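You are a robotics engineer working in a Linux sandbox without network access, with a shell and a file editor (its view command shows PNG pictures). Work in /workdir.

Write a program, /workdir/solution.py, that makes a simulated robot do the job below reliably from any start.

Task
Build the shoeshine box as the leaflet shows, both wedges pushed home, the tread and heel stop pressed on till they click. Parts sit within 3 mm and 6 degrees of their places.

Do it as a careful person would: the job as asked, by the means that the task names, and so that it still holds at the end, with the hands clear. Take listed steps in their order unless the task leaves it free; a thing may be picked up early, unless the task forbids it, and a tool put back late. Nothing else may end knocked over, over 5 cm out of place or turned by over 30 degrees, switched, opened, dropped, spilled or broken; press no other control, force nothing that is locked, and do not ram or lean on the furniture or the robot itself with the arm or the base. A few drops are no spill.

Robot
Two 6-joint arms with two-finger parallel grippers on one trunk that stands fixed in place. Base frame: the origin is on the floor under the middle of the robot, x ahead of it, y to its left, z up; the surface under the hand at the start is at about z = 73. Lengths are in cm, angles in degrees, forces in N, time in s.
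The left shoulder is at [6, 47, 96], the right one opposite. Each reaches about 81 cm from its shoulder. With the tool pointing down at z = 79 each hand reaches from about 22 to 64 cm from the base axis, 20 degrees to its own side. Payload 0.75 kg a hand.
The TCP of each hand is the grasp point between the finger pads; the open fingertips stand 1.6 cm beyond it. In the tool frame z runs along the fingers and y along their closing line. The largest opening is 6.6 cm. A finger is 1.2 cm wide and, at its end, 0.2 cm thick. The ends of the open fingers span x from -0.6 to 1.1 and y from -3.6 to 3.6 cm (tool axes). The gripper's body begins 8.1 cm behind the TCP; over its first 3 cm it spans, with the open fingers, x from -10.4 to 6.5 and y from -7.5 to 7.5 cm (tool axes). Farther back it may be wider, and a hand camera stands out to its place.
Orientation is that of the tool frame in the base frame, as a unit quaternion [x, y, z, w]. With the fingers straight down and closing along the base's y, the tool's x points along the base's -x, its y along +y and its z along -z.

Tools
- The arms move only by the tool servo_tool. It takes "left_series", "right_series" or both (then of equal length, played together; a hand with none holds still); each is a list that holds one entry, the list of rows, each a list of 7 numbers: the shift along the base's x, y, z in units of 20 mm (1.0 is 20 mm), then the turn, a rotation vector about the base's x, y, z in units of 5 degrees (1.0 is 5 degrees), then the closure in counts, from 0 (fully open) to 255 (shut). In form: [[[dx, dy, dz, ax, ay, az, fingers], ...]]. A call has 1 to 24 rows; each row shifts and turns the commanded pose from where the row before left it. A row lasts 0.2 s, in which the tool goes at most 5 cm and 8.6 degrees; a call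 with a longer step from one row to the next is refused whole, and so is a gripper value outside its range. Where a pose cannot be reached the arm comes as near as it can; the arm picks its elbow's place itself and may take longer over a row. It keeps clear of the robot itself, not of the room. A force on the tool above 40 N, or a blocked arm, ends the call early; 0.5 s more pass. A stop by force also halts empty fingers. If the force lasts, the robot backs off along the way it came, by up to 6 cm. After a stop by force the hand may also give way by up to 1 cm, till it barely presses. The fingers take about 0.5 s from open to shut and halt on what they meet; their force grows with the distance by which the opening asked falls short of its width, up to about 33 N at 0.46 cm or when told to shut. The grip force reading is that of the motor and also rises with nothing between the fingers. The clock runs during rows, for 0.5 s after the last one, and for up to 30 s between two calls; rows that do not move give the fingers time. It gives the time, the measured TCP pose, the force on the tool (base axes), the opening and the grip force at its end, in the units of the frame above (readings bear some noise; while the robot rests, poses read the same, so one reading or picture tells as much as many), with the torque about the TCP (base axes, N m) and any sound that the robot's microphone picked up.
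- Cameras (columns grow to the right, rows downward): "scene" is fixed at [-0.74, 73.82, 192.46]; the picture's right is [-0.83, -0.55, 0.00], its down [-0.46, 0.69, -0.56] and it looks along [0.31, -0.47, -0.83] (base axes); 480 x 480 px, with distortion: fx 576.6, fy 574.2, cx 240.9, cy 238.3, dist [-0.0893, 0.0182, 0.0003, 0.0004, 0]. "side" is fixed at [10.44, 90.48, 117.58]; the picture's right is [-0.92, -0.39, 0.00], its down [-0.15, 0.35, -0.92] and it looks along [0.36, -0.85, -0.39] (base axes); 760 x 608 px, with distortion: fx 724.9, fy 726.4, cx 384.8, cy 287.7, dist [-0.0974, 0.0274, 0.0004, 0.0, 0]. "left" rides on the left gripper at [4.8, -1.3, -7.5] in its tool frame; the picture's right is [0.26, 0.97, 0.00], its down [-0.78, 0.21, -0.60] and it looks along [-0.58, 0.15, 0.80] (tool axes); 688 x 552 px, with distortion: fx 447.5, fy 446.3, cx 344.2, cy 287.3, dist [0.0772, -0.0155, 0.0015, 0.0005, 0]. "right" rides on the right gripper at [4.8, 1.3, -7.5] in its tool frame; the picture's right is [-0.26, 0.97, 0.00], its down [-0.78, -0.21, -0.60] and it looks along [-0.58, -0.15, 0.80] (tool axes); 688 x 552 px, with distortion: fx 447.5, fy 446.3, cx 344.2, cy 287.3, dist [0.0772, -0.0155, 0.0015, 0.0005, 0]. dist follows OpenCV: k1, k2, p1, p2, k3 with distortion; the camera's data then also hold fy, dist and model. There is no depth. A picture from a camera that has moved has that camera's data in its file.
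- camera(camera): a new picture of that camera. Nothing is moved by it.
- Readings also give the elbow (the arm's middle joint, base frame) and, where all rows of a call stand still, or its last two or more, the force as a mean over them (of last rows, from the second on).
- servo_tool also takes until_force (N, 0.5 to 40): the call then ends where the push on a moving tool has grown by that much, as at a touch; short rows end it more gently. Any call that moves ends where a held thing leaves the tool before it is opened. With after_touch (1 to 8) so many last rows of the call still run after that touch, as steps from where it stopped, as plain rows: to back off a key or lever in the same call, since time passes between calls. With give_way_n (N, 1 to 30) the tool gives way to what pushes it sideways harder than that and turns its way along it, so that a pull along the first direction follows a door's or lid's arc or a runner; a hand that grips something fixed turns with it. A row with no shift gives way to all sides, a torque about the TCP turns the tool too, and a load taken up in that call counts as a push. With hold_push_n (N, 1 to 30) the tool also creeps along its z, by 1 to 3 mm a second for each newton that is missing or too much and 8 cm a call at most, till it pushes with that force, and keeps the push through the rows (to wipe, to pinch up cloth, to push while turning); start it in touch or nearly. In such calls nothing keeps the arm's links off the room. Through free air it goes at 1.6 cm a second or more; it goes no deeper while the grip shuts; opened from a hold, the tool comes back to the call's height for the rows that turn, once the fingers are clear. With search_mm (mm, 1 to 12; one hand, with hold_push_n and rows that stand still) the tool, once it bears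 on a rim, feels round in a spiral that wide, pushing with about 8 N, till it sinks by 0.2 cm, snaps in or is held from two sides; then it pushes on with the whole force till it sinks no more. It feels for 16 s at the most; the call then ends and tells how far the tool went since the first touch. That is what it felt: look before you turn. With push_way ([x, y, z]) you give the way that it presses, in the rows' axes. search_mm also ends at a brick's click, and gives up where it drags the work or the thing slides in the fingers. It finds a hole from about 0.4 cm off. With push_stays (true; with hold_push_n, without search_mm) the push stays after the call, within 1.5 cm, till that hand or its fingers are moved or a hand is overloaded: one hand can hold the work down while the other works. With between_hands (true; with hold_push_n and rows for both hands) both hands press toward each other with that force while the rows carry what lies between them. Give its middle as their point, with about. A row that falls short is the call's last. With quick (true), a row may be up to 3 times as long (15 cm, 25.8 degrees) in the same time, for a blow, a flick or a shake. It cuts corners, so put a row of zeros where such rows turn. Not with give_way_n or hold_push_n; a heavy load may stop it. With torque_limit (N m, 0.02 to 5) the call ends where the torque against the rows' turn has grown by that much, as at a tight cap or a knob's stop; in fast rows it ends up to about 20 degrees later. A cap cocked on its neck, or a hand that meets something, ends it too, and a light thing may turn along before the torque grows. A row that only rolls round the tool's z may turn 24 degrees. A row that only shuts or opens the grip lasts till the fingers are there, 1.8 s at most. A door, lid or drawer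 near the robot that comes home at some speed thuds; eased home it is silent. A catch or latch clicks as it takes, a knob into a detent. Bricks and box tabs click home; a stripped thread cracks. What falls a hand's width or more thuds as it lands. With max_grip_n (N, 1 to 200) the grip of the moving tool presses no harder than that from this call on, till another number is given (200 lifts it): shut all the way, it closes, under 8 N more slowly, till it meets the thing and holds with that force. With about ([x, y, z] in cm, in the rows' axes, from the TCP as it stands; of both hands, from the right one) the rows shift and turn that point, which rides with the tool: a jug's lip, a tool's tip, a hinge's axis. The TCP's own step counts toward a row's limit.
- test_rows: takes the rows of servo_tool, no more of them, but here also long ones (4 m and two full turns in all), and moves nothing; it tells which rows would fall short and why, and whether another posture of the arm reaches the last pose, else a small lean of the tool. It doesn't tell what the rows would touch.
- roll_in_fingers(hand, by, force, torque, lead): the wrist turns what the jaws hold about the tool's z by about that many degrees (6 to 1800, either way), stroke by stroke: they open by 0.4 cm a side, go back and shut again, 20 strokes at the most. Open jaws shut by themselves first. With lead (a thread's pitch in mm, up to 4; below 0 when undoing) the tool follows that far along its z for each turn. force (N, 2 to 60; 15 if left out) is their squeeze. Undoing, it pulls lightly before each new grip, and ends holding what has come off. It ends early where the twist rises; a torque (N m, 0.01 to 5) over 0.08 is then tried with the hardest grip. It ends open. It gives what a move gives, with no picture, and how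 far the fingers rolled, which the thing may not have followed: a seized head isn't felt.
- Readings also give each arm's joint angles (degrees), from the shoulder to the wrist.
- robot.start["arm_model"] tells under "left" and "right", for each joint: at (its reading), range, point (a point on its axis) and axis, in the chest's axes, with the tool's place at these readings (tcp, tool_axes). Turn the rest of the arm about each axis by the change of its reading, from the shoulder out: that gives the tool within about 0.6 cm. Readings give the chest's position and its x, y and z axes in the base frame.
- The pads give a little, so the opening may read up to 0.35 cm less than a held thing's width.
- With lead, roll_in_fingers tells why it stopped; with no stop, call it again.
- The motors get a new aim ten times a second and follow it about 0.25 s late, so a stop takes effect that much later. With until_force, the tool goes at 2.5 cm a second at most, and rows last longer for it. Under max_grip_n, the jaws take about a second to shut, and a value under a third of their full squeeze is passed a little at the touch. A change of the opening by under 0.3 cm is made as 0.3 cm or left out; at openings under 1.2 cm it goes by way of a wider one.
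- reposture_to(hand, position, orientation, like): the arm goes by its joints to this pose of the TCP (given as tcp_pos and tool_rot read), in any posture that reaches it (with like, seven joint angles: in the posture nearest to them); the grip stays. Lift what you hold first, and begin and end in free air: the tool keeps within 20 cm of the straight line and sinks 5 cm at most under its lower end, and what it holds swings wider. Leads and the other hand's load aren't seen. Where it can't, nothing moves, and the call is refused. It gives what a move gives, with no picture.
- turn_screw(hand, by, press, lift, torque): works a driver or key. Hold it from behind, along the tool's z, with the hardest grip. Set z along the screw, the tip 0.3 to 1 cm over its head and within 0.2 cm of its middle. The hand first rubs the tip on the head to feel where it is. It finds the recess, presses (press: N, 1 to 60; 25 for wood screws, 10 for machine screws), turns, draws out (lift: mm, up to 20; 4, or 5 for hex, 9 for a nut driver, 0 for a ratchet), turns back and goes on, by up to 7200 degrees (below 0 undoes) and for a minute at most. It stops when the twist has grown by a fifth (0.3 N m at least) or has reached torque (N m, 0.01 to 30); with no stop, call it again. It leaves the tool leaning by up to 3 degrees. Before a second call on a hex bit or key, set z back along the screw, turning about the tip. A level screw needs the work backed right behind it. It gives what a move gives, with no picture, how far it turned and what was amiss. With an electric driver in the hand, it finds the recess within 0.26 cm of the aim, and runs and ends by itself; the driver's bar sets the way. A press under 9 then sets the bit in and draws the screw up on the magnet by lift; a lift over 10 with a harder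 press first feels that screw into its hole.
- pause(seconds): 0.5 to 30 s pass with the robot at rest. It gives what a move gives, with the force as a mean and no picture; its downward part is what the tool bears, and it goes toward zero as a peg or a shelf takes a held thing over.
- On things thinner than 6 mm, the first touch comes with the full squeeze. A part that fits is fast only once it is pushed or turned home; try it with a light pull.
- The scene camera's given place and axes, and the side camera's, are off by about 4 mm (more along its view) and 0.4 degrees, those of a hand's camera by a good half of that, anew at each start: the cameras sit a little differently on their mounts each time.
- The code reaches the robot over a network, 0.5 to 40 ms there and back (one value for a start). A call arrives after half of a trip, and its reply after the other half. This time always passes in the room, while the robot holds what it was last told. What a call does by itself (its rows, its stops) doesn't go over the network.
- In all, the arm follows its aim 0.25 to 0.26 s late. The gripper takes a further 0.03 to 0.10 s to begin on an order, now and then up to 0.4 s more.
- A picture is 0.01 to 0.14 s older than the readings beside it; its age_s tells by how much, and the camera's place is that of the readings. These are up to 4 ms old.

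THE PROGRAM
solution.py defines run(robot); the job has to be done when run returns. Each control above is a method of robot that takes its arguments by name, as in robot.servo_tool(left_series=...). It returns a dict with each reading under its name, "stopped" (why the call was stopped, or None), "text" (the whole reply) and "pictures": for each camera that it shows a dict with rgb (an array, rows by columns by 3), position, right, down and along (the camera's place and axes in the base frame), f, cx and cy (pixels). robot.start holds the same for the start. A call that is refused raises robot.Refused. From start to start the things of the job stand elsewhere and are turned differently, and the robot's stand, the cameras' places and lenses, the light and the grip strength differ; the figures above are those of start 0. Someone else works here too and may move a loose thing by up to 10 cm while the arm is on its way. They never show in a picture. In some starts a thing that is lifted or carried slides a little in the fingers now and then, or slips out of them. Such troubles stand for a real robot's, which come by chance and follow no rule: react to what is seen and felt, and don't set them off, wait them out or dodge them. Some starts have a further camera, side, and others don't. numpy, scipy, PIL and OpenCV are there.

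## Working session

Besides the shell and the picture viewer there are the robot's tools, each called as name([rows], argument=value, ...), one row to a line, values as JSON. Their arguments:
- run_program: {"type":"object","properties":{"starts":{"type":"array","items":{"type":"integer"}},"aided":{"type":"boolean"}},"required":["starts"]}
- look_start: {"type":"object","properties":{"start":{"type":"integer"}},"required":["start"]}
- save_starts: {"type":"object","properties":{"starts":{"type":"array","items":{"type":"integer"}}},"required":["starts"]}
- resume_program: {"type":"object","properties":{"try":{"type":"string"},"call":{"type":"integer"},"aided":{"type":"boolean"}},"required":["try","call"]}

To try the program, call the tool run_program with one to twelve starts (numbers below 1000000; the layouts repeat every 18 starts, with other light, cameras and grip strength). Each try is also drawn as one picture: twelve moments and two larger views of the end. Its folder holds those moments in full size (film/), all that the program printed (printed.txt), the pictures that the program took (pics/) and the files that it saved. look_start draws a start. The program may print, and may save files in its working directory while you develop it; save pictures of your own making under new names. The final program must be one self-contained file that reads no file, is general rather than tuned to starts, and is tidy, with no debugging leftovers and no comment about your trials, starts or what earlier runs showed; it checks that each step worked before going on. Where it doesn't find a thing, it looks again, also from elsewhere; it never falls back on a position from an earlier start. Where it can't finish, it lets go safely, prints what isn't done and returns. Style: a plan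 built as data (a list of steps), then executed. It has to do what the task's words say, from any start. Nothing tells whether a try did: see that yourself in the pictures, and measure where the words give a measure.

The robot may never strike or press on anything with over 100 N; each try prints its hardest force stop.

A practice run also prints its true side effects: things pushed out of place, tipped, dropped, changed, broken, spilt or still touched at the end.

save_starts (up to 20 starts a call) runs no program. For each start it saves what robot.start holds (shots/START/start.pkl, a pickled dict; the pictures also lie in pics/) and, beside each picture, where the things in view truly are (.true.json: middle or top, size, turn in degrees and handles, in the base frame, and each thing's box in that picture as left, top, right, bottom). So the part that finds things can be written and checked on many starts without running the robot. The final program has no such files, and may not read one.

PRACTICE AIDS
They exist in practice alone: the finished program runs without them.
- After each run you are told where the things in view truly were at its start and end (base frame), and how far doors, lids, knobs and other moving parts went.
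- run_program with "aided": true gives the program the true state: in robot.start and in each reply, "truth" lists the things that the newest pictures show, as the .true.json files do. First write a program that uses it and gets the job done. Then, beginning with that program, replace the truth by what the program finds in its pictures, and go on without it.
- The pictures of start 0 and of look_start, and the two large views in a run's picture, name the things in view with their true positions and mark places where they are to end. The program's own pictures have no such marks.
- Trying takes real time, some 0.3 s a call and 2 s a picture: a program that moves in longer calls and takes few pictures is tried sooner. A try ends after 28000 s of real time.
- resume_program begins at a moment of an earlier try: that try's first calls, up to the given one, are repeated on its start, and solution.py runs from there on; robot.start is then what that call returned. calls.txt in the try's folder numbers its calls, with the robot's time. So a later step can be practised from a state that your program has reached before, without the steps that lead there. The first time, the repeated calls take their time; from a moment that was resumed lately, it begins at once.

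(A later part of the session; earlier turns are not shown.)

```bash
cd /workdir; cat src/60*
```

```text
# ---------------------------------------------------------------- the box and its joints

SEATS = {
    FLOOR: [at()],
    END: [at(-11.5, 0, 1.7, 90), at(11.5, 0, 1.7, 90)],
    SIDE: [at(0, -6.2, 1.7), at(0, 6.2, 1.7)],
    DIVIDER: [at(-3.8, 0, 1.7, 90), at(3.8, 0, 1.7, 90)],
    BRIDGE: [at(0, 0, 15.2)],
    WEDGE: [at(12, 0, 16.6, 180), at(-12, 0, 16.6)],
    PILLAR: [at(5, 0, 16.6), at(-5, 0, 16.6)],
    FOOTREST: [at(0, 0, 20.0)],
    TREAD: [at(5, 0, 21.2)],
    HEEL: [at(-7.6, 0, 21.2, 90)],
}


@dataclass
class Joint:
    """How a kind of part goes in: onto which kind, touching it where, and along which way of its own.

    Counted back along that way from the seat, it hovers at clear, meets its mate at entry and is let go at rest.
    """
    onto: Kind
    touches: list
    clear: float
    entry: float
    rest: float = 0.0
    spare: float = 0.3
    way: np.ndarray = field(default_factory=lambda: -Z)


JOINTS = {
    END: Joint(FLOOR, [(3.5, 0, 0), (-3.5, 0, 0)], 3.2, 1.2),
    SIDE: Joint(END, [(11.5, 0, 3.5), (-11.5, 0, 3.5)], 9.0, 3.5),
    DIVIDER: Joint(SIDE, [(6.2, 0, 3.5), (-6.2, 0, 3.5)], 9.0, 3.5),
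    BRIDGE: Joint(END, [(11.5, 0, 4.0), (-11.5, 0, 4.0)], 6.3, 4.2),
    WEDGE: Joint(END, [(0.5, 0, 0.5)], 4.7, 2.9, 0.4, 1.0, X),
    PILLAR: Joint(BRIDGE, [(0, 0, 0)], 3.1, 1.1),
    FOOTREST: Joint(PILLAR, [(5, 0, 0.5), (-5, 0, 0.5)], 3.1, 1.1),
    TREAD: Joint(FOOTREST, [(2.2, 0, 0), (-2.2, 0, 0)], 2.8, 0.8, spare=0.6),
    HEEL: Joint(FOOTREST, [(1.3, 0, 0), (-1.3, 0, 0)], 2.8, 0.8, spare=0.6),
}


def mates(shop, kind, seat):
    """For each touch of a part in this seat, the part of the box that it touches there."""
    built = [thing for thing in shop.box if thing.kind is JOINTS[kind].onto]
    return [min(built, key=lambda thing: np.linalg.norm(thing.seat[:3, 3] - point))
            for point in carry(seat, JOINTS[kind].touches)]


def target(shop, kind, seat):
    """The pose in which a part fits its mates as they truly stand."""
    touches, met = carry(seat, JOINTS[kind].touches), mates(shop, kind, seat)
    frames = [mate.pose @ inverse(mate.seat) for mate in met]
    points = np.array([carry(pose, point) for pose, point in zip(frames, touches)])
    yaw = heading(frames[0])
    if met[0] is not met[-1]:
        is_now, should = (np.degrees(np.arctan2(*(p[0] - p[1])[1::-1])) for p in (points, touches))
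        yaw = is_now - should
    return frame(place=points.mean(0)) @ at(yaw=yaw) @ frame(place=-touches.mean(0)) @ seat


def drawn_back(kind, pose, far):
    """A part's pose so far before its seat. One that slides in sideways is kept a little above its bed."""
    way = JOINTS[kind].way
    return pose @ frame(place=-far * way + (1 + way[2]) * np.clip(0.1 * (far - 0.3), 0, 0.25) * Z)


def approach(kind, pose):
    """Where a part that belongs in a pose is let go, and the shifts from there that it passes on the way."""
    joint = JOINTS[kind]
    rest, *before = (drawn_back(kind, pose, far) for far in (joint.rest, joint.entry, joint.clear))
    return rest, [stop[:3, 3] - rest[:3, 3] for stop in before]


def beside(kind, pose, goal):
    """How far each touch of a part lies from its place, in the part's axes."""
    return (carry(pose, JOINTS[kind].touches) - carry(goal, JOINTS[kind].touches)) @ goal[:3, :3]


def sits(kind, off):
    joint = JOINTS[kind]
    return (np.abs(off) < 0.35 + np.abs(joint.way) * (joint.rest + joint.spare - 0.35)).all()


def seated(shop, seat):
    return next((thing for thing in shop.box if thing.seat is seat), None)


# ---------------------------------------------------------------- getting the floor to where both hands can work

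def foreseen(shop, part):
    """Where a loose part will go, its shifts on the way, and the things that will stand around by then."""
    kind, earlier = part.kind, list(SEATS)[:list(SEATS).index(part.kind)]
    free = [shop.site @ seat for seat in SEATS[kind] if not seated(shop, seat)]
    alike = sorted(shop.loose(kind), key=lambda thing: -thing.middle[1])
    pose = sorted(free, key=lambda pose: -pose[1, 3])[min(alike.index(part), len(free) - 1)]
    built = [Thing(other, shop.site @ seat) for other in earlier for seat in SEATS[other]]
    return *approach(kind, pose), built + [thing for thing in shop.scene.but(part) if thing.kind not in earlier]


def move_aside(shop, part, waiting=()):
    note("move aside", part.kind.name, part.middle)
    bring_within_reach(shop, part, *foreseen(shop, part), waiting)


def drags(start, site):
    """Ways to slide the floor to a site, as equally many poses each: turning early, late, and either way round."""
    steps, ways = np.linspace(0, 1, 13), []
    swing = wrapped(heading(site) - heading(start), 180)
    for angle, early in itertools.product((swing, swing - 180 * np.sign(swing))[:1 + (abs(swing) > 70)], (0.5, 0.1, 0.9)):
        turned, moved = (np.interp(steps, (0, 0.5, 1), (0, share, 1)) for share in (early, 1 - early))
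        ways.append(at(*(start[:2, 3] + moved[:, None] * (site - start)[:2, 3]).T, TABLE, heading(start) + turned * angle))
    return np.array(ways)


def best_drag(shop, floor, way, things):
    """The cost, arm and grasp for sliding the floor along a way by the strip beyond a slot, and how far that goes."""
    best = (np.inf, None, None, 0)
    for arm in shop.arms:
        first = hold_costs(shop.scene, arm, STRIP_GRASPS, way[:1], [], things)[0] + [grasp.cost for grasp in STRIP_GRASPS]
        choices = [STRIP_GRASPS[g] for g in np.argsort(first)[:40]]
        along = np.maximum.accumulate(hold_costs(shop.scene, arm, choices, way[::2], [], things)) + [g.cost for g in choices]
        costs = (along + 3 * np.arange(len(along))[::-1, None])[2:]
        last, g = np.unravel_index(costs.argmin(), costs.shape)
        best = min(best, (costs[last, g], arm, choices[g], 2 * last + 5), key=lambda option: option[0])
    return best


def bridge_lane(shop, site):
    """The best place for the bridge to wait, between the site and the robot."""
    fixed = table_plan(shop.scene.of(RACK, TRAY, SIDE))
    lanes = [Thing(BRIDGE, at(max(27.3, shop.scene.surroundings.edge + 3.3), y, TABLE, 90)) for y in site[1, 3] + np.arange(-12, 13)]
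    return min(lanes, key=lambda lane: abs(lane.middle[1] - site[1, 3]) / 4 + 20 * max(1.5 - fixed(lane.skin).min(), 0)
               + sum(part.kind.reach / 2 for part in shop.loose(*SMALL_KINDS, FOOTREST) if gap_between([part], [lane]) < 1))


def choose_site(shop, bother):
    """Picks the place for the box, for easy reach and with few parts in the way. Returns the floor's way there.

    The bother is the cost of moving the floor at all.
    """
    floor, surroundings, solid = shop.needed(FLOOR)[0], shop.scene.surroundings, shop.scene.of(RACK, TRAY, SIDE, DIVIDER, END)
    fixed, rim, options = table_plan(solid), FLOOR.skin[FLOOR.skin[:, 2] > 1][::4], []
    loose = [(part.kind, part.skin[::len(part.kind.skin) // 40 + 1]) for part in shop.loose(*SMALL_KINDS, BRIDGE, FOOTREST)]
    nearest = max(41, surroundings.edge + 16.8)
    grid = itertools.product(np.arange(nearest, 50), np.arange(-4, 9), (86, 91, 96))
    for x, y, yaw in [(*floor.pose[:2, 3], heading(floor.pose) % 180), *grid]:
        ways = drags(floor.pose, at(x, y, TABLE, yaw))
        points = carry(ways, rim)
        tight = np.minimum(fixed(points), surroundings.distance(points) + 0.5).min(2)
        costs = (((x - 38) / 2.7) ** 2 + ((y - 2.5) / 2.7) ** 2 + ((yaw - 91) / 5) ** 2 + max(0.8 * (x - 43) - y, 0) ** 2
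                 + 2 * np.maximum(2 - tight[:, -1], 0) ** 2 + bother * bool(options) + 0.1 * np.arange(len(ways))
                 + 40 * np.maximum(np.minimum(tight[:, 0] - 0.3, 1.0) - tight.min(1), 0))
        evicts = np.zeros(len(ways), bool)
        for kind, skin in loose:
            gaps = (np.abs(carry(inverse(ways), skin)[..., :2]) - FLOOR.half[:2]).max(-1).min(-1)
            crowded = (gaps.min(1) < np.minimum(gaps[:, 0] - 0.2, 0.8)) | (gaps[:, -1] < 1.2)
            if kind is BRIDGE:
                evicts = crowded = crowded | (abs(carry(inverse(ways[0, -1]), skin.mean(0))[1]) < 13.2)
                costs = costs + crowded * (2.5 + 40 * np.maximum(nearest - 9.7 - points[..., 0].min((1, 2)), 0) + 40 * (x < nearest))
            costs = costs + 1.5 * crowded
        options += zip(costs, ways, evicts)
    best = (np.inf,)
    for cost, way, evicts in sorted(options, key=lambda option: option[0])[:25]:
        if cost < best[0] - 1:
            moves = apart(way[0], way[-1])[0] + apart(way[0], way[-1])[1] > 1.5
            best = min(best, (cost + (best_drag(shop, floor, way, solid)[0] if moves else 0), way, evicts), key=lambda option: option[0])
    if np.isinf(best[0]):
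        raise Trouble("no hand can drag the floor")
    cost, way, evicts = best
    shop.site = at(*way[-1, :2, 3], TABLE, heading(way[-1]) % 180)
    shop.reserved = [Thing(FLOOR, pose) for pose in way] + [bridge_lane(shop, shop.site)] * int(evicts)
    note("site", cost, shop.site[:2, 3], heading(shop.site), "from", floor.pose[:2, 3], heading(floor.pose), "to", heading(way[-1]), evicts)
    return way


def in_the_way(shop, cleared):
    """The next loose part that has to be moved before the floor goes to its site, if any."""
    swept, now = table_plan(shop.reserved[1:]), table_plan(shop.reserved[:1])
    for part in shop.loose(*SMALL_KINDS) + shop.loose(FOOTREST):
        gap = swept(part.skin).min()
        if gap < max(min(0.7, now(part.skin).min() - 0.3), 0.1):
            return part
        if gap < 10 and part not in cleared and part.kind is not FOOTREST:
            cleared.append(part)
            if taking_cost(shop, part, foreseen(shop, part)[2]) > min(taking_cost(shop, part, shop.scene.but(part)), 30) + 3:
                return part
    return shop.needed(BRIDGE)[0] if shop.reserved[-1].kind is BRIDGE else None


def drag(shop, floor, way):
    cost, arm, grasp, count = best_drag(shop, floor, way, shop.scene.but(floor))
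    if np.isinf(cost):
        near = sorted(shop.loose(*SMALL_KINDS), key=lambda part: table_plan(shop.reserved)(part.middle))
        if not near:
            raise Trouble("no hand can drag the floor")
        return move_aside(shop, near[0])
    note(" drag", arm.side, cost, count, (floor.pose @ grasp.pose)[:3, 2:].T.ravel())
    shop.reach_for(arm, floor, grasp)
    tools = np.vstack([between(a, b, 0.6, 2) for a, b in zip(way, way[1:count])]) @ inverse(way[0]) @ arm.tool
    try:
        shop.rig.follow(arm, arm.solve(tools), dwell=2)
        lag = (tools[-1] - arm.tool)[:3, 3] * (1, 1, 0)
        shop.rig.slide(arm, shifted(tools[-1], lag.clip(-2, 2)), 0.4)
        shop.rig.slide(arm, arm.tool)
    finally:
        shop.let_go(arm)
        floor.pose = at(*floor.pose[:2, 3], TABLE, heading(floor.pose))
    shop.inspect(floor, 7)


def lay_floor(shop):
    """Clears a site that both hands reach well and drags the floor there."""
    floor, bridge, cleared, bother = shop.needed(FLOOR)[0], shop.needed(BRIDGE)[0], [], 3
    empty_hands(shop)
    shop.inspect(floor)
    for _ in range(16):
        way = choose_site(shop, bother)
        if taking_cost(shop, bridge, []) > 8:
            shop.inspect(bridge)
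            loosen(shop, bridge)
        elif part := in_the_way(shop, cleared):
            move_aside(shop, part)
        elif sum(apart(way[0], way[-1])) > 1.5:
            drag(shop, floor, way)
            bother *= 1.6
        else:
            floor.pose, floor.seat, shop.reserved = shop.site, SEATS[FLOOR][0], []
            return
    raise Trouble("the floor does not get to its site")


# ---------------------------------------------------------------- putting parts into their seats

DITHER = np.array([(0, 0), (0, 0), (1, 0), (-1, 0), (0, 1), (0, -1), (1, 1), (-1, -1), (1, -1), (-1, 1)]) * 0.1


def measure_box(shop, views, own=(), groups=(), shift=0.25):
    """Measures the box as a whole, and then some of its parts each on its own."""
    whole = Group([thing for thing in shop.box if not any(thing in group.things for group in groups)],
                  lying(shift, 3 * shift, 0.05, 0.1))
    shop.measure(views, [whole, *groups])
    if shop.has_moved(views, whole, lying(1.5, 5, 0.01, 0.01)):
        shop.measure(views, [whole, *groups])
    if whole.support < 0.35:
        raise Trouble("the box is not where it was")
    singles = [Group([thing], lying(0.06, 0.4, 0.04, 0.3)) for thing in own]
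    shop.measure(views, singles + [Group(g.things, g.spread / 3) for g in groups], 4)


class Insertion:
    """Guides the part that an arm holds into its seat, while the other hand watches."""

    BITE = 0.33

    def __init__(self, shop, arm, seat):
        self.shop, self.rig, self.arm, self.seat, self.part = shop, shop.rig, arm, seat, arm.held
        self.kind, self.joint, self.eye = arm.held.kind, JOINTS[arm.held.kind], shop.rig.other(arm)
        self.mates, self.aside = list(dict.fromkeys(mates(shop, self.kind, seat))), np.zeros(3)

    @property
    def goal(self):
        return target(self.shop, self.kind, self.seat)

    @property
    def tip(self):
        return carry(self.part.pose, np.mean(self.joint.touches, 0))

    @property
    def left(self):
        """How far the part still is from its seat."""
        return (carry(self.goal, np.mean(self.joint.touches, 0)) - self.tip) @ self.goal[:3, :3] @ self.joint.way

    @property
    def off(self):
        """How far the part's touches lie beside their way."""
        return beside(self.kind, self.part.pose, drawn_back(self.kind, self.goal, self.left))

    def tool_at(self, far):
        return drawn_back(self.kind, self.goal, far) @ frame(place=self.aside) @ inverse(self.arm.grasp)

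    def hover(self, far):
        return self.tool_at(far)

    def dip(self):
        self.rig.slide(self.arm, self.tool_at(self.joint.entry - 0.55), 0.2)

    def draw_back(self, far):
        self.rig.slide(self.arm, shifted(self.arm.tool, (self.left - far) * self.goal[:3, :3] @ self.joint.way), 0.5)

    def watch(self, views, count, shift):
        shop, arm = self.shop, self.arm
        shop.check_grip(arm)
        mouth = carry(drawn_back(self.kind, self.goal, self.joint.entry), np.mean(self.joint.touches, 0))
        last = self.tool_at(self.joint.rest)
        views = shop.look(self.eye, [self.part, *self.mates], mouth, count, [*views, shop.picture(arm)],
                          spared=arm.solve(np.array([last, backed(last)])))
        held = shop.in_hand(arm, shift, 12 * shift)
        measure_box(shop, views, self.mates, [held], shift)
        if shop.has_slid(arm, views, held.support):
            measure_box(shop, views, self.mates, [shop.in_hand(arm, 0.1, 1.2)], shift)
        note("  seen", self.left, self.off.ravel())
        return views

    def astray(self, tool):
        """How far the part's touches lie beside where they would be with the tool in a pose."""
        off = beside(self.kind, self.part.pose, tool @ self.arm.grasp)
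        return np.abs(off * (1 - np.abs(self.joint.way))).max()

    def enter(self):
        """Feels for the mouth of the joint, with a new look after each miss."""
        arm, joint, near = self.arm, self.joint, self.joint.entry + 0.4
        views = self.watch([], 2, 0.22)
        self.rig.settle(arm, self.hover(joint.clear), self.tip, (0.15, 0.15, 0.3))
        for attempt, aside in enumerate(DITHER):
            self.aside = np.r_[aside, 0] if joint.way[2] else np.r_[0, aside]
            self.rig.settle(arm, self.hover(near), self.tip, (0.08, 0.08, 0.2), 0.8)
            earlier = [] if attempt else views
            self.watch([*earlier, self.shop.picture(self.eye)], min(attempt, 1), 0.12 if attempt else 0.08)
            if self.astray(self.hover(near)) > 0.06:
                self.rig.settle(arm, self.hover(near), self.tip, (0.05, 0.05, 0.2))
            note("  mouth", self.left, self.off.ravel())
            self.dip()
            note("  pecked", self.left, self.off.ravel(), self.rig.reply[arm.side + "_wrist_force"])
            if self.left < joint.entry - self.BITE and self.push_in():
                return
            self.draw_back(near)
        raise Trouble(f"the {self.kind.name} does not go in")

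    def push_in(self):
        """Pushes on in short steps, and says whether the part got to where it is let go."""
        stalls, rest = 0, self.joint.rest
        while self.left > rest + 0.06 and stalls < 2:
            before = self.left
            self.rig.slide(self.arm, self.tool_at(max(before - 0.9, rest - 0.25 - 0.2 * stalls)), 0.3)
            note("  pushed", self.left, self.off.ravel(), self.rig.reply[self.arm.side + "_wrist_force"])
            stalls += self.left > before - 0.1
        return self.left < rest + self.joint.spare

    def run(self):
        self.shop.travel(self.arm, self.hover(self.joint.clear))
        try:
            self.enter()
        except Trouble:
            self.draw_back(self.joint.clear)
            raise
        self.rig.slide(self.arm, self.arm.tool)
        self.part.seat = self.seat
        self.shop.let_go(self.arm)


class SlantedInsertion(Insertion):
    """An end board's tab has no lead-in across its thickness. So the board is held aslant, one edge of the tab
    is dipped into the slot and laid against its wall, and the board is raised upright along that wall."""

    BITE, SLANT, SLACK = 0.2, 20, 0.33
    STOPS = [(0.2, 0.33, 1.0), (0.22, -0.1, 0.92), (0.4, -0.3, 0.75), (0.62, -0.45, 0.55)]

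    def __init__(self, shop, arm, seat):
        super().__init__(shop, arm, seat)
        self.wall = min((1, -1), key=self.cost)

    def cost(self, wall):
        poses = np.array([self.slanted(wall, depth, self.SLACK, 1) for depth in (-2, 0.2)])
        costs = hold_costs(self.shop.scene, self.arm, [self.arm.hold], poses, [], self.shop.scene.but(self.part))
        return costs.max()

    def slanted(self, wall, depth, slack, share):
        """The board's pose with its tab so deep in the slot and so far from a wall, at a share of the whole slant."""
        over_wall = frame(turn(X, -wall * share * self.SLANT), self.aside + wall * (0.66 - slack) * Y)
        return self.goal @ over_wall @ at(0, -wall * 0.6, self.joint.entry - depth)

    def hover(self, far):
        return self.slanted(self.wall, self.joint.entry - far, self.SLACK, 1) @ inverse(self.arm.grasp)

    def dip(self):
        stops = [self.slanted(self.wall, *stop) @ inverse(self.arm.grasp) for stop in self.STOPS]
        self.rig.settle(self.arm, stops[0], self.tip, (0.15, 0.15, 0.08), 0.25, 2)
        note("  dipped", twist_to(stops[0] @ self.arm.grasp, self.part.pose))
        path = [self.rig.line(self.arm, end, 0.2, start) for start, end in zip(stops, stops[1:])]
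        self.rig.follow(self.arm, np.vstack(path), dwell=2)


def misfit(shop, part, count=2):
    """Looks at a part in the box, and returns for each of its touches how far that is from its place.

    If the part does not show, that is unknown, and the next look for it starts from its place.
    """
    joint, eye = JOINTS[part.kind], max(shop.arms, key=lambda arm: np.linalg.norm(arm.tool[:3, 3] - part.middle))
    views = shop.look(eye, [part], part.middle, count, [shop.picture(arm) for arm in shop.arms])
    group = Group([part], spread(part.pose, 0.12 + 0.15 * np.abs(joint.way), np.full(3, 8 / max(part.kind.reach, 4))))
    measure_box(shop, views, groups=[group])
    goal = target(shop, part.kind, part.seat)
    off = beside(part.kind, part.pose, goal)
    note(" MISFIT", part.kind.name, off.ravel(), spin_of(goal[:3, :3].T @ part.pose[:3, :3]), group.support)
    if group.support < 0.42:
        part.pose, off = goal, off * np.nan
    return off


def mount(shop, kind, seat):
    """Takes a loose part of this kind and puts it into its seat."""
    pose, shifts = approach(kind, target(shop, kind, seat))
    arm = next((arm for arm in shop.arms if arm.held and arm.held.kind is kind and hold_costs(
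        shop.scene, arm, [arm.hold], pose[None], shifts, shop.scene.but(arm.held)).max() < SHUNNED), None)
    empty_hands(shop, arm)
    if arm is None:
        part = min(shop.needed(kind), key=lambda thing: min(best_transfer(shop, thing, pose, shifts).cost, 50)
                   + 0.05 * np.linalg.norm(thing.middle - pose[:3, 3]))
        transfer = bring_within_reach(shop, part, pose, shifts)
        pick_up(shop, part, transfer, pose)
        arm = transfer.arm
    part = arm.held
    (SlantedInsertion if kind is END else Insertion)(shop, arm, seat).run()
    if not sits(kind, misfit(shop, part)) and not sits(kind, misfit(shop, part, 3)):
        part.seat = None
        raise Trouble(f"the {kind.name} does not sit right")


def adopt(shop):
    """Counts those loose parts to the box that have fallen into their seats."""
    for kind, joint in JOINTS.items():
        for seat, part in itertools.product(SEATS[kind], shop.loose(kind)):
            if len(shop.built(joint.onto)) == joint.onto.count and not seated(shop, seat) and part.seat is None:
                goal = target(shop, kind, seat)
                pose = min(part.pose @ kind.twins, key=lambda twin: apart(twin, goal)[1])
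                if all(arm.held is not part for arm in shop.arms) and apart(pose, goal)[1] < 10 and sits(kind, beside(kind, pose, goal)):
                    part.pose, part.seat = pose, seat
```

```bash
cd /workdir; python - <<'E'
exec(open('/tmp/ed.py').read())
sub('55', """    cheeks = [carry(rack.pose, np.array([0, y, 2.2])) for y, _ in CHEEKS[4::4]]
    pokes = [(*best_poke(shop.scene, arm, rack, point, way, shift), arm) for arm in shop.arms for point in cheeks[::-2]]
    cost, pose, arm = min(pokes, key=lambda poke: poke[0])
    note(" rack", cost, gap_between([moved], others), [round(p[0], 1) for p in pokes])
""", """    cheek = carry(rack.pose, np.array([0, CHEEKS[-8][0], 2.2]))
    cost, pose, arm = min(((*best_poke(shop.scene, arm, rack, cheek, way, shift), arm) for arm in shop.arms), key=lambda p: p[0])
    note(" rack", cost, gap_between([moved], others))
""")
sub('/tmp/dry.py', "s.site,s.reserved=None,[]", "s.site,s.reserved,s.rack_drawn=None,[],False")
sub('/tmp/dry.py', "    elif w[0]==' direct'", "    elif w[0]==' rack': OUT.append('rack %.1f %.1f'%w[1:])\n    elif w[0]==' direct'")
E
bash /tmp/dryall.sh "[14]" "[5]"
```

```text
14 t73 site [41.  5.] 86, 15, RAKE brid top, site [43.  0.] 96, 21, (inf|12), L:wedg 7, (inf|5), R:trea 0, drag l 10/7, site [41.  4.] 91, 7, drag l 0/13, ||, L:end  3, L:end  0, L:side 2, rack 2.3 3.1, RAKE rack, L:side 3, L:divi 1, L:divi 1, L:brid 1, L:wedg 4, R:wedg 5, R:pill 2, R:pill 0, (inf|inf), RAKE foot top, R:foot 3, R:trea 5, R:heel 5
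5 t41 site [44.  2.] 91, 8, (inf|inf), RAKE trea, (inf|19), R:trea 14, drag l 0/13, ||, L:end  5, L:end  0, L:side 2, L:side 0, L:divi 2, L:divi 1, (inf|inf), RAKE brid top, L:brid 4, (inf|7), R:wedg 3, L:wedg 4, R:wedg 3, R:pill 2, R:pill 1, R:foot 3, R:trea 6, (inf|16), R:heel 8, R:heel 5
```

```bash
cd /workdir; bash dev/b.sh "PATIENCE=3"; python -c "import ast;ast.parse(open('solution.py').read())"; cat dev/main.py dev/hooks.py; df -h /workdir /tmp | cat; free -m
```

```text
_Workshop=Workshop
def run(robot):
    shop,label=begin(robot,globals().get('RESUME'))
    try:
        execute(shop); checkpoint(shop,'end')
        withdraw(shop)
        import resource; print('rss',resource.getrusage(0).ru_maxrss//1024,'NOT DONE',[s.name for s in PLAN if not s.done(shop)])
    except Exception: traceback.print_exc(file=sys.stdout)
import types, io, os, traceback
NAMES={'box floor':FLOOR,'red side board':SIDE,'divider':DIVIDER,'end board':END,'bridge board':BRIDGE,'red wedge':WEDGE,'pillar':PILLAR,'footrest':FOOTREST,'brass heel stop':HEEL,'rubber tread':TREAD,'board stand':RACK,'fittings board':TRAY}
def true_things(truth):
    out=[]
    for t in truth:
        k=NAMES.get(t['name'])
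        if k is None: continue
        R=turn(Z,t['yaw']+180*(k is WEDGE))@(turn(Z,90)@turn(X,t['tilt']) if k is HEEL else np.eye(3)); p=np.array(t['centre'])-R@k.middle
        if k in(RACK,TRAY): p=np.r_[t['centre'][:2],73]
        out.append(Thing(k,frame(R,p))); out[-1].truth=t
    return out
KINDS={k.name:k for k in list(globals().values()) if isinstance(k,Kind)}
CLASSES={k:v for k,v in list(globals().items()) if isinstance(v,type) and v.__module__==__name__}
SEATID={id(q):'S%d%s'%(i,k.name) for k,qs in SEATS.items() for i,q in enumerate(qs)}
class P(pickle.Pickler):
    def persistent_id(s,o):
        if isinstance(o,Kind): return 'K'+o.name
        if isinstance(o,Log): return 'R'
        if isinstance(o,np.ndarray) and id(o) in SEATID: return SEATID[id(o)]
        if isinstance(o,type) and CLASSES.get(o.__name__) is o: return 'C'+o.__name__
    def reducer_override(s,o):
        if CLASSES.get(type(o).__name__) is type(o) and not isinstance(o,(Kind,Log)): return (object.__new__,(type(o),),{k:(v if k!='rgb' else np.zeros(v.shape[:2]+(0,),np.uint8)) for k,v in o.__dict__.items() if k not in('reply','open_pixels')})
        return NotImplemented
class U(pickle.Unpickler):
    def persistent_load(s,i): return SEATS[KINDS[i[2:]]][int(i[1])] if i[0]=='S' else KINDS[i[1:]] if i[0]=='K' else CLASSES[i[1:]] if i[0]=='C' else s.robot
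LOG=[None]
def note(*w):
    r=LOG[0]; print('%4d'%(r.n if r else 0),*[round(float(a),2) if isinstance(a,(float,np.floating)) else a for a in w])
def checkpoint(shop,label):
    n=LOG[0].n; note('==== checkpoint',label,'clock',shop.rig.reply['clock'],'cpu %.0f'%time.process_time())
    with open(f'ck{n}.pkl','wb') as f: P(f).dump((shop,label))
def restore(path,robot=None):
    u=U(open(path,'rb')); u.robot=robot; shop,label=u.load(); shop.scene.__dict__.setdefault('shunned',[]); return shop,label
def begin(robot,resume=None):
    sys.stdout=open('out.txt','w',buffering=1); LOG[0]=r=Log(robot)
    if not resume: return Workshop(r),None
    run,n=resume; shop,label=restore(f'/workdir/runs/{run}/ck{n}.pkl',r); r.n=n; shop.rig.call('pause',seconds=0.5)
    return shop,label
Filesystem      Size  Used Avail Use% Mounted on
/dev/vda        252G  7.9G   74G  10% /
/dev/vda        252G  7.9G   74G  10% /
               total        used        free      shared  buff/cache   available
Mem:            3984         374        3285          13         575        3610
Swap:              0           0           0
```

run_program(starts=[36,37,38,39,40,41,42,43,44], aided=true)

```text
start 36: the program ran to its end; ended at 3342 s after 1519 calls; force stops 0; side effects: none; picture: runs/024_start36/film.png
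truly, at the start (base frame, cm): box floor middle [47.6, 10.3, 73.8], turned -81.0 degrees; red side board middle [27.9, 36.3, 77.3], turned -90.0 degrees; red side board middle [33.3, 36.3, 77.3], turned -90.0 degrees; divider middle [38.7, 36.3, 77.3], turned -90.0 degrees; divider middle [44.1, 36.3, 77.3], turned -90.0 degrees; end board middle [49.5, 36.3, 83.2], turned -90.0 degrees; end board middle [54.9, 36.3, 83.2], turned -90.0 degrees; bridge board middle [25.3, 3.6, 73.7], turned -92.0 degrees; red wedge middle [32.8, -8.6, 73.8], turned -67.0 degrees; pillar middle [41.4, -9.1, 75.8], turned 8.0 degrees; red wedge middle [30.7, -36.2, 73.8], turned -79.0 degrees; pillar middle [52.0, -8.1, 75.8], turned 74.0 degrees; footrest middle [24.2, -24.6, 73.6], turned -88.0 degrees; brass heel stop middle [43.9, -15.4, 74.1], turned 90.0 degrees; rubber tread middle [27.9, 8.4, 74.5], turned 157.0 degrees; board stand middle [41.4, 36.3, 74.6], turned -90.0 degrees
truly, at the end (base frame, cm): box floor middle [41.8, 2.1, 73.8], turned -85.0 degrees; red side board middle [35.7, 1.6, 78.2], turned 95.0 degrees; red side board middle [48.0, 2.7, 78.2], turned 95.0 degrees; divider middle [41.5, 5.9, 78.2], turned 5.0 degrees; divider middle [42.1, -1.7, 78.2], turned -175.0 degrees; end board middle [40.9, 13.6, 82.9], turned 5.0 degrees; end board middle [42.8, -9.3, 82.9], turned -175.0 degrees; bridge board middle [41.9, 2.2, 88.9], turned -85.0 degrees; red wedge middle [40.9, 14.0, 90.4], turned 94.0 degrees; pillar middle [41.5, 7.2, 91.3], turned -66.0 degrees; red wedge middle [42.9, -9.6, 90.4], turned -85.0 degrees; pillar middle [42.4, -2.7, 91.3], turned 26.0 degrees; footrest middle [41.9, 2.3, 93.6], turned 95.0 degrees; brass heel stop middle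 [42.6, -5.3, 94.5], turned 94.0 degrees; rubber tread middle [41.5, 7.3, 94.2], turned 95.0 degrees; timer knob middle [29.5, 63.0, 73.9], turned -40.0 degrees

start 37: the program ran to its end; ended at 2781 s after 1279 calls; force stops 0; side effects: none; picture: runs/024_start37/film.png
truly, at the start (base frame, cm): box floor middle [51.1, 4.5, 73.8], turned -100.0 degrees; red side board middle [31.0, 32.7, 77.3], turned -82.0 degrees; red side board middle [36.4, 33.4, 77.3], turned -82.0 degrees; divider middle [41.7, 34.2, 77.3], turned -82.0 degrees; divider middle [47.1, 34.9, 77.3], turned -82.0 degrees; end board middle [52.4, 35.7, 83.2], turned -82.0 degrees; end board middle [57.8, 36.4, 83.2], turned -82.0 degrees; bridge board middle [35.2, 0.0, 73.7], turned -92.0 degrees; red wedge middle [28.0, -8.3, 73.8], turned 57.0 degrees; pillar middle [66.3, -24.8, 75.8], turned -70.0 degrees; red wedge middle [41.6, -16.5, 73.8], turned -74.0 degrees; pillar middle [57.7, -15.9, 75.8], turned 142.0 degrees; footrest middle [30.2, -35.6, 73.6], turned 78.0 degrees; brass heel stop middle [58.6, -29.4, 75.1], turned -109.0 degrees; rubber tread middle [40.3, -27.5, 74.0], turned 42.0 degrees; board stand middle [44.4, 34.6, 74.6], turned -82.0 degrees
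truly, at the end (base frame, cm): box floor middle [42.1, 1.9, 73.8], turned -86.0 degrees; red side board middle [35.9, 1.4, 78.2], turned 94.0 degrees; red side board middle [48.3, 2.4, 78.2], turned 94.0 degrees; divider middle [42.4, -1.9, 78.2], turned 4.0 degrees; divider middle [41.8, 5.6, 78.2], turned 4.0 degrees; end board middle [41.2, 13.4, 82.9], turned -176.0 degrees; end board middle [42.9, -9.6, 82.9], turned -176.0 degrees; bridge board middle [42.1, 1.9, 88.9], turned -86.0 degrees; red wedge middle [41.2, 13.7, 90.4], turned 94.0 degrees; pillar middle [42.5, -3.1, 91.3], turned -115.0 degrees; red wedge middle [42.9, -9.8, 90.4], turned -85.0 degrees; pillar middle [41.7, 6.9, 91.3], turned 140.0 degrees; footrest middle [42.0, 1.9, 93.6], turned 95.0 degrees; brass heel stop middle [42.6, -5.7, 94.5], turned -85.0 degrees; rubber tread middle [41.6, 6.9, 94.2], turned -85.0 degrees; timer knob middle [34.5, 58.0, 73.9], turned -40.0 degrees

start 38: the program ran to its end; ended at 2639 s after 1215 calls; force stops 0; side effects: none; picture: runs/024_start38/film.png
truly, at the start (base frame, cm): box floor middle [51.0, 2.7, 73.8], turned -5.0 degrees; red side board middle [30.3, 28.4, 77.3], turned -90.0 degrees; red side board middle [35.7, 28.4, 77.3], turned -90.0 degrees; divider middle [41.1, 28.4, 77.3], turned -90.0 degrees; divider middle [46.5, 28.3, 77.3], turned -90.0 degrees; end board middle [51.9, 28.3, 83.2], turned -90.0 degrees; end board middle [57.3, 28.3, 83.2], turned -90.0 degrees; bridge board middle [29.7, -4.8, 73.7], turned -98.0 degrees; red wedge middle [44.1, -12.3, 73.8], turned -101.0 degrees; pillar middle [33.5, -39.7, 75.8], turned -6.0 degrees; red wedge middle [44.2, -26.9, 73.8], turned 144.0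 degrees; pillar middle [53.2, -26.1, 75.8], turned 100.0 degrees; footrest middle [27.0, -41.8, 73.6], turned -90.0 degrees; brass heel stop middle [27.8, -20.4, 75.1], turned -96.0 degrees; rubber tread middle [22.8, -38.6, 73.9], turned -112.0 degrees; board stand middle [43.8, 28.4, 74.6], turned -90.0 degrees
truly, at the end (base frame, cm): box floor middle [46.0, 1.8, 73.8], turned -89.0 degrees; red side board middle [39.9, 1.7, 78.2], turned 91.0 degrees; red side board middle [52.3, 1.9, 78.2], turned 91.0 degrees; divider middle [46.2, -2.0, 78.2], turned 1.0 degrees; divider middle [46.0, 5.6, 78.2], turned 1.0 degrees; end board middle [46.3, -9.7, 82.9], turned -179.0 degrees; end board middle [45.8, 13.3, 83.0], turned -179.0 degrees; bridge board middle [46.1, 1.8, 88.9], turned -89.0 degrees; red wedge middle [45.9, 13.6, 90.4], turned 91.0 degrees; pillar middle [46.2, -3.2, 91.3], turned 111.0 degrees; red wedge middle [46.4, -10.0, 90.4], turned -87.0 degrees; pillar middle [46.0, 6.8, 91.3], turned 177.0 degrees; footrest middle [46.1, 1.8, 93.6], turned 91.0 degrees; brass heel stop middle [46.2, -5.8, 94.5], turned -88.0 degrees; rubber tread middle [46.0, 6.8, 94.2], turned -89.0 degrees; timer knob middle [29.5, 48.0, 73.9], turned -40.0 degrees

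start 39: the program ran to its end; ended at 4913 s after 1983 calls; force stops 0; side effects: none; picture: runs/024_start39/film.png
truly, at the start (base frame, cm): box floor middle [56.7, -2.0, 73.8], turned -91.0 degrees; red side board middle [42.9, 28.6, 77.3], turned -100.0 degrees; red side board middle [48.2, 27.7, 77.3], turned -100.0 degrees; divider middle [53.6, 26.7, 77.3], turned -100.0 degrees; divider middle [58.9, 25.8, 77.3], turned -100.0 degrees; end board middle [64.2, 24.8, 83.2], turned -100.0 degrees; end board middle [69.5, 23.9, 83.2], turned -100.0 degrees; bridge board middle [34.8, -6.7, 73.7], turned -91.0 degrees; red wedge middle [51.2, -23.2, 73.8], turned 119.0 degrees; pillar middle [44.3, -29.1, 75.8], turned 22.0 degrees; red wedge middle [43.9, -36.9, 73.8], turned -42.0 degrees; pillar middle [33.4, -32.4, 75.8], turned -18.0 degrees; footrest middle [36.0, -52.3, 73.6], turned -89.0 degrees; brass heel stop middle [39.3, -35.9, 73.7], turned 2.0 degrees; rubber tread middle [53.4, -14.9, 75.5], turned -7.0 degrees; board stand middle [56.2, 26.2, 74.6], turned -100.0 degrees
truly, at the end (base frame, cm): box floor middle [56.7, -2.0, 73.8], turned -91.0 degrees; red side board middle [42.9, 28.6, 77.3], turned -100.0 degrees; red side board middle [48.2, 27.7, 77.3], turned -100.0 degrees; divider middle [53.6, 26.7, 77.3], turned -100.0 degrees; divider middle [58.9, 25.8, 77.3], turned -100.0 degrees; end board middle [64.2, 24.8, 83.2], turned -100.0 degrees; end board middle [69.5, 23.9, 83.2], turned -100.0 degrees; bridge board middle [47.1, -24.0, 73.7], turned 180.0 degrees; red wedge middle [67.6, -21.9, 73.8], turned 102.0 degrees; pillar middle [44.9, -33.2, 74.5], turned 8.0 degrees; red wedge middle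 [43.9, -36.9, 73.8], turned -42.0 degrees; pillar middle [33.4, -32.4, 75.8], turned -18.0 degrees; footrest middle [36.0, -52.3, 73.6], turned -89.0 degrees; brass heel stop middle [39.3, -35.9, 73.7], turned 2.0 degrees; rubber tread middle [53.1, -35.7, 75.7], turned 70.0 degrees; timer knob middle [39.5, 48.0, 73.9], turned -40.0 degrees

start 40: the program ran to its end; ended at 1374 s after 601 calls; force stops 3, the hardest at 40 N; side effects: shine side1 is still touched; picture: runs/024_start40/film.png
truly, at the start (base frame, cm): box floor middle [49.9, 4.1, 73.8], turned -84.0 degrees; red side board middle [25.6, 39.5, 77.3], turned -86.0 degrees; red side board middle [31.0, 39.9, 77.3], turned -86.0 degrees; divider middle [36.4, 40.2, 77.3], turned -86.0 degrees; divider middle [41.8, 40.5, 77.3], turned -86.0 degrees; end board middle [47.2, 40.9, 83.2], turned -86.0 degrees; end board middle [52.6, 41.2, 83.2], turned -86.0 degrees; bridge board middle [26.4, 4.1, 73.7], turned -89.0 degrees; red wedge middle [35.1, 8.6, 73.8], turned 42.0 degrees; pillar middle [56.6, -14.6, 75.8], turned -64.0 degrees; red wedge middle [44.9, -41.2, 73.8], turned 54.0 degrees; pillar middle [33.2, -38.6, 75.8], turned -66.0 degrees; footrest middle [24.7, -26.3, 73.6], turned -93.0 degrees; brass heel stop middle [44.4, -15.7, 75.1], turned 73.0 degrees; rubber tread middle [44.7, -1.0, 75.5], turned -154.0 degrees; fittings board middle [42.0, -23.9, 74.2], turned -84.0 degrees
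truly, at the end (base frame, cm): box floor middle [42.0, 3.2, 73.8], turned -84.0 degrees; red side board middle [23.2, 40.6, 77.3], turned -94.0 degrees; red side board middle [29.7, 49.1, 105.0], turned 180.0 degrees; divider middle [34.1, 40.4, 77.3], turned -93.0 degrees; divider middle [39.7, 37.4, 76.6], turned -88.0 degrees; end board middle [35.6, 19.9, 75.0], turned 157.0 degrees; end board middle [43.1, -8.2, 82.9], turned -174.0 degrees; bridge board middle [27.7, 3.9, 73.7], turned -88.0 degrees; red wedge middle [49.9, 25.8, 73.8], turned 168.0 degrees; pillar middle [56.6, -14.6, 75.8], turned -64.0 degrees; red wedge middle [44.9, -41.2, 73.8], turned 54.0 degrees; pillar middle [33.2, -38.6, 75.8], turned -66.0 degrees; footrest middle [24.7, -26.3, 73.6], turned -93.0 degrees; brass heel stop middle [40.1, -38.5, 73.7], turned 90.0 degrees; rubber tread middle [37.7, -19.8, 75.4], turned -14.0 degrees; board stand middle [36.8, 40.3, 74.6], turned -93.0 degrees

start 41: the program ran to its end; ended at 3467 s after 1538 calls; force stops 0; side effects: none; picture: runs/024_start41/film.png
truly, at the start (base frame, cm): box floor middle [49.7, 2.8, 73.8], turned -110.0 degrees; red side board middle [42.1, 39.2, 77.3], turned -108.0 degrees; red side board middle [47.3, 37.5, 77.3], turned -108.0 degrees; divider middle [52.4, 35.9, 77.3], turned -108.0 degrees; divider middle [57.5, 34.2, 77.3], turned -108.0 degrees; end board middle [62.7, 32.6, 83.2], turned -108.0 degrees; end board middle [67.8, 30.9, 83.2], turned -108.0 degrees; bridge board middle [31.5, 0.5, 73.7], turned -93.0 degrees; red wedge middle [38.9, -30.3, 73.8], turned 114.0 degrees; pillar middle [63.5, -35.6, 75.8], turned -98.0 degrees; red wedge middle [38.4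, -39.7, 73.8], turned -61.0 degrees; pillar middle [63.6, -26.8, 75.8], turned 156.0 degrees; footrest middle [30.9, -30.8, 73.6], turned -85.0 degrees; brass heel stop middle [34.4, -21.2, 74.1], turned 65.0 degrees; rubber tread middle [58.3, -6.7, 73.8], turned -68.0 degrees; board stand middle [55.0, 35.1, 74.6], turned -108.0 degrees
truly, at the end (base frame, cm): box floor middle [41.9, -0.6, 73.8], turned -90.0 degrees; red side board middle [35.8, -0.6, 78.2], turned -90.0 degrees; red side board middle [48.2, -0.6, 78.2], turned 90.0 degrees; divider middle [41.9, -4.5, 78.2], turned 180.0 degrees; divider middle [42.0, 3.1, 78.2], turned 180.0 degrees; end board middle [42.0, 10.9, 83.0], turned 180.0 degrees; end board middle [41.9, -12.1, 82.9], turned 180.0 degrees; bridge board middle [42.0, -0.6, 88.9], turned -90.0 degrees; red wedge middle [41.9, 11.2, 90.4], turned 90.0 degrees; pillar middle [42.0, 4.4, 91.3], turned -23.0 degrees; red wedge middle [41.9, -12.4, 90.4], turned -90.0 degrees; pillar middle [41.9, -5.6, 91.3], turned 134.0 degrees; footrest middle [42.0, -0.7, 93.6], turned 89.0 degrees; brass heel stop middle [41.9, -8.3, 94.5], turned 90.0 degrees; rubber tread middle [42.0, 4.3, 94.2], turned -91.0 degrees; timer knob middle [34.5, 58.0, 73.9], turned -40.0 degrees

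start 42: the program ran to its end; ended at 2559 s after 1201 calls; force stops 0; side effects: none; picture: runs/024_start42/film.png
truly, at the start (base frame, cm): box floor middle [50.2, 0.6, 73.8], turned 96.0 degrees; red side board middle [34.4, 33.3, 77.3], turned -97.0 degrees; red side board middle [39.7, 32.7, 77.3], turned -97.0 degrees; divider middle [45.1, 32.1, 77.3], turned -97.0 degrees; divider middle [50.5, 31.5, 77.3], turned -97.0 degrees; end board middle [55.8, 30.9, 83.2], turned -97.0 degrees; end board middle [61.2, 30.3, 83.2], turned -97.0 degrees; bridge board middle [29.1, 1.0, 73.7], turned -79.0 degrees; red wedge middle [21.3, -35.8, 73.8], turned 93.0 degrees; pillar middle [32.4, -20.7, 75.8], turned -110.0 degrees; red wedge middle [37.9, -17.7, 73.8], turned -96.0 degrees; pillar middle [56.0, -30.7, 75.8], turned -164.0 degrees; footrest middle [27.1, -36.5, 73.6], turned -88.0 degrees; brass heel stop middle [46.7, -50.0, 73.7], turned -59.0 degrees; rubber tread middle [51.3, -18.6, 73.8], turned -93.0 degrees; board stand middle [47.8, 31.8, 74.6], turned -97.0 degrees
truly, at the end (base frame, cm): box floor middle [44.2, 2.2, 73.8], turned 99.0 degrees; red side board middle [38.1, 1.1, 78.2], turned 99.0 degrees; red side board middle [50.3, 3.2, 78.2], turned -80.0 degrees; divider middle [43.6, 5.9, 78.2], turned 10.0 degrees; divider middle [44.8, -1.6, 78.2], turned 10.0 degrees; end board middle [42.3, 13.5, 82.9], turned -170.0 degrees; end board middle [46.1, -9.2, 83.0], turned -170.0 degrees; bridge board middle [44.2, 2.2, 88.9], turned -80.0 degrees; red wedge middle [46.2, -9.4, 90.4], turned -80.0 degrees; pillar middle [43.4, 7.2, 91.3], turned 15.0 degrees; red wedge middle [42.2, 13.9, 90.4],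 turned 100.0 degrees; pillar middle [45.1, -2.7, 91.3], turned -122.0 degrees; footrest middle [44.2, 2.2, 93.6], turned 100.0 degrees; brass heel stop middle [45.6, -5.2, 94.5], turned -80.0 degrees; rubber tread middle [43.3, 7.2, 94.2], turned -80.0 degrees; timer knob middle [29.5, 53.0, 73.9], turned -40.0 degrees

start 43: the program ran to its end; ended at 3017 s after 1317 calls; force stops 0; side effects: none; picture: runs/024_start43/film.png
truly, at the start (base frame, cm): box floor middle [46.3, -1.5, 73.8], turned -101.0 degrees; red side board middle [27.4, 33.6, 77.3], turned -107.0 degrees; red side board middle [32.5, 32.0, 77.3], turned -107.0 degrees; divider middle [37.7, 30.4, 77.3], turned -107.0 degrees; divider middle [42.9, 28.8, 77.3], turned -107.0 degrees; end board middle [48.0, 27.3, 83.2], turned -107.0 degrees; end board middle [53.2, 25.7, 83.2], turned -107.0 degrees; bridge board middle [27.7, -4.0, 73.7], turned -87.0 degrees; red wedge middle [31.8, -46.7, 73.8], turned 135.0 degrees; pillar middle [31.2, -25.0, 75.8], turned 79.0 degrees; red wedge middle [29.8, -37.5, 73.8], turned -108.0 degrees; pillar middle [54.8, -22.3, 75.8], turned -68.0 degrees; footrest middle [23.7, -34.9, 73.6], turned 89.0 degrees; brass heel stop middle [43.5, -13.0, 75.4], turned -151.0 degrees; rubber tread middle [37.3, 1.4, 74.6], turned 36.0 degrees; fittings board middle [46.5, -36.0, 74.2], turned -90.0 degrees
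truly, at the end (base frame, cm): box floor middle [41.8, 1.2, 73.8], turned -94.0 degrees; red side board middle [35.7, 1.7, 78.2], turned 86.0 degrees; red side board middle [48.1, 0.8, 78.2], turned 86.0 degrees; divider middle [41.7, -2.6, 78.2], turned 176.0 degrees; divider middle [42.2, 5.0, 78.2], turned -4.0 degrees; end board middle [42.6, 12.7, 83.0], turned -4.0 degrees; end board middle [41.1, -10.2, 83.0], turned 176.0 degrees; bridge board middle [41.9, 1.2, 88.9], turned -94.0 degrees; red wedge middle [41.0, -10.5, 90.4], turned -94.0 degrees; pillar middle [41.6, -3.7, 91.3], turned -28.0 degrees; red wedge middle [42.6, 13.0, 90.4], turned 87.0 degrees; pillar middle [42.3, 6.3, 91.3], turned -87.0 degrees; footrest middle [42.0, 1.3, 93.6], turned 86.0 degrees; brass heel stop middle [41.4, -20.2, 73.7], turned 89.0 degrees; rubber tread middle [47.4, -10.1, 82.5], turned -89.0 degrees; timer knob middle [29.5, 53.0, 73.9], turned -40.0 degrees

start 44: the program ran to its end; ended at 3246 s after 1459 calls; force stops 1, the hardest at 40 N; side effects: none; picture: runs/024_start44/film.png
truly, at the start (base frame, cm): box floor middle [58.4, 6.8, 73.8], turned 169.0 degrees; red side board middle [33.6, 27.2, 77.3], turned -90.0 degrees; red side board middle [39.0, 27.2, 77.3], turned -90.0 degrees; divider middle [44.4, 27.2, 77.3], turned -90.0 degrees; divider middle [49.8, 27.2, 77.3], turned -90.0 degrees; end board middle [55.2, 27.2, 83.2], turned -90.0 degrees; end board middle [60.6, 27.2, 83.2], turned -90.0 degrees; bridge board middle [35.1, -9.1, 73.7], turned -82.0 degrees; red wedge middle [50.6, -21.2, 73.8], turned 55.0 degrees; pillar middle [50.9, -27.4, 75.8], turned -95.0 degrees; red wedge middle [44.9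, -27.7, 73.8], turned -18.0 degrees; pillar middle [57.4, -44.6, 76.1], turned -93.0 degrees; footrest middle [32.9, -40.8, 73.6], turned -67.0 degrees; brass heel stop middle [43.8, -47.6, 75.1], turned -159.0 degrees; rubber tread middle [30.7, -39.9, 75.0], turned -70.0 degrees; board stand middle [47.1, 27.2, 74.6], turned -90.0 degrees
truly, at the end (base frame, cm): box floor middle [41.3, -2.1, 73.8], turned 91.0 degrees; red side board middle [35.1, -2.2, 78.2], turned 91.0 degrees; red side board middle [47.5, -1.9, 78.2], turned -89.0 degrees; divider middle [41.4, -5.9, 78.2], turned 1.0 degrees; divider middle [41.3, 1.7, 78.2], turned 1.0 degrees; end board middle [41.5, -13.6, 82.9], turned -179.0 degrees; end board middle [41.0, 9.4, 82.9], turned -179.0 degrees; bridge board middle [41.3, -2.0, 88.9], turned -89.0 degrees; red wedge middle [41.5, -13.9, 90.4], turned -90.0 degrees; pillar middle [41.2, 3.0, 91.3], turned -106.0 degrees; red wedge middle [41.1, 9.8, 90.4], turned 91.0 degrees; pillar middle [41.4, -7.0, 91.3], turned -119.0 degrees; footrest middle [41.4, -2.0, 93.6], turned 91.0 degrees; brass heel stop middle [41.5, -9.6, 94.5], turned -88.0 degrees; rubber tread middle [41.3, 3.0, 94.2], turned -89.0 degrees; yellow cap middle [34.5, 56.0, 74.2], turned -90.0 degrees
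```

```bash
cd /workdir; cat dev/sum.sh dev/cut.sh; bash dev/sum.sh 024
```

```text
# usage: sum.sh RUNPREFIX : troubles of each start
for d in /workdir/runs/$1*; do echo "## $(basename $d)"; awk '/^ *[0-9]+ /{n=$1} /^(put|lay|find|push|press).*: /{print n": "$0} /Error|NOT DONE/{print substr($0,1,110)} /checkpoint end/{print}' $d/out.txt | cut -c1-210; done
# usage: cut.sh RUN from to [grep -v pattern] [width]
sed 's/np.float64//g; s/array//g; s/  */ /g; s/\[ /[/g' /workdir/runs/$1/out.txt | awk -v a=$2 -v b=$3 '/^ ?[0-9]+ /{n=$1} n>=a && n<=b' | grep -v "File\|\^\^\|~~\|Traceback\|^ [a-z]\|^<run\|^\$${4:+\\|$4}" | cut -c1-${5:-170}
## 024_start36
1060: put in the footrest: the right arm stopped: right hand out of reach, approached as far as the arm can
1516 ==== checkpoint end clock 3329.2 cpu 378
rss 562 NOT DONE []
## 024_start37
1132: put in the heel stop: the heel stop is not where it was
1275 ==== checkpoint end clock 2767.0 cpu 258
rss 527 NOT DONE []
## 024_start38
1211 ==== checkpoint end clock 2621.4 cpu 247
rss 467 NOT DONE []
## 024_start39
116: lay the floor ready: the tread is not where it was
779: lay the floor ready: the floor does not get to its site
1415: lay the floor ready: the floor does not get to its site
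1981: lay the floor ready: the floor does not get to its site
1981 ==== checkpoint end clock 4906.1 cpu 999
rss 357 NOT DONE ['lay the floor ready', 'put in the end board no. 1', 'put in the end board no. 2', 'put in t
## 024_start40
496: put in the side board no. 1: the side board does not go in
530: put in the side board no. 1: the left arm stopped: stopped in row 14 (left hand): the force on the tool passed its limit at 40 N (the readings are from after the stop); the commanded pose is now the measur
564: put in the side board no. 1: the left arm stopped: stopped in row 13 (left hand): the force on the tool passed its limit at 40 N (the readings are from after the stop); the commanded pose is now the measur
597: put in the side board no. 1: the left arm stopped: stopped in row 3 (left hand): the force on the tool passed its limit at 40 N (the readings are from after the stop); the commanded pose is now the measure
 598 ==== checkpoint end clock 1364.9 cpu 209
rss 575 NOT DONE ['put in the side board no. 1', 'put in the side board no. 2', 'put in the divider no. 1', 'p
## 024_start41
369: lay the floor ready: the bridge is not where it was
1535 ==== checkpoint end clock 3453.5 cpu 314
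rss 520 NOT DONE []
## 024_start42
474: put in the bridge: the left arm stopped: left hand out of reach, approached as far as the arm can
1199 ==== checkpoint end clock 2548.6 cpu 263
rss 524 NOT DONE []
## 024_start43
1096: put in the tread: the right arm stopped: stopped in row 18 (right hand): the held thing left the tool; the commanded pose is now the measured one
1170: put in the tread: the tread is not where it was
1242: put in the tread: the tread is not where it was
1316: put in the tread: the tread is not where it was
1316 ==== checkpoint end clock 2998.6 cpu 425
rss 491 NOT DONE ['put in the tread', 'put in the heel stop', 'press on the tread and the heel stop']
## 024_start44
116: lay the floor ready: the left arm stopped: stopped in row 6 (left hand): the held thing left the tool; the commanded pose is now the measured one
638: put in the bridge: the right arm stopped: stopped in row 5 (right hand): the force on the tool passed its limit at 40 N (the readings are from after the stop); the commanded pose is now the measured one
1456 ==== checkpoint end clock 3232.1 cpu 395
rss 516 NOT DONE []
```

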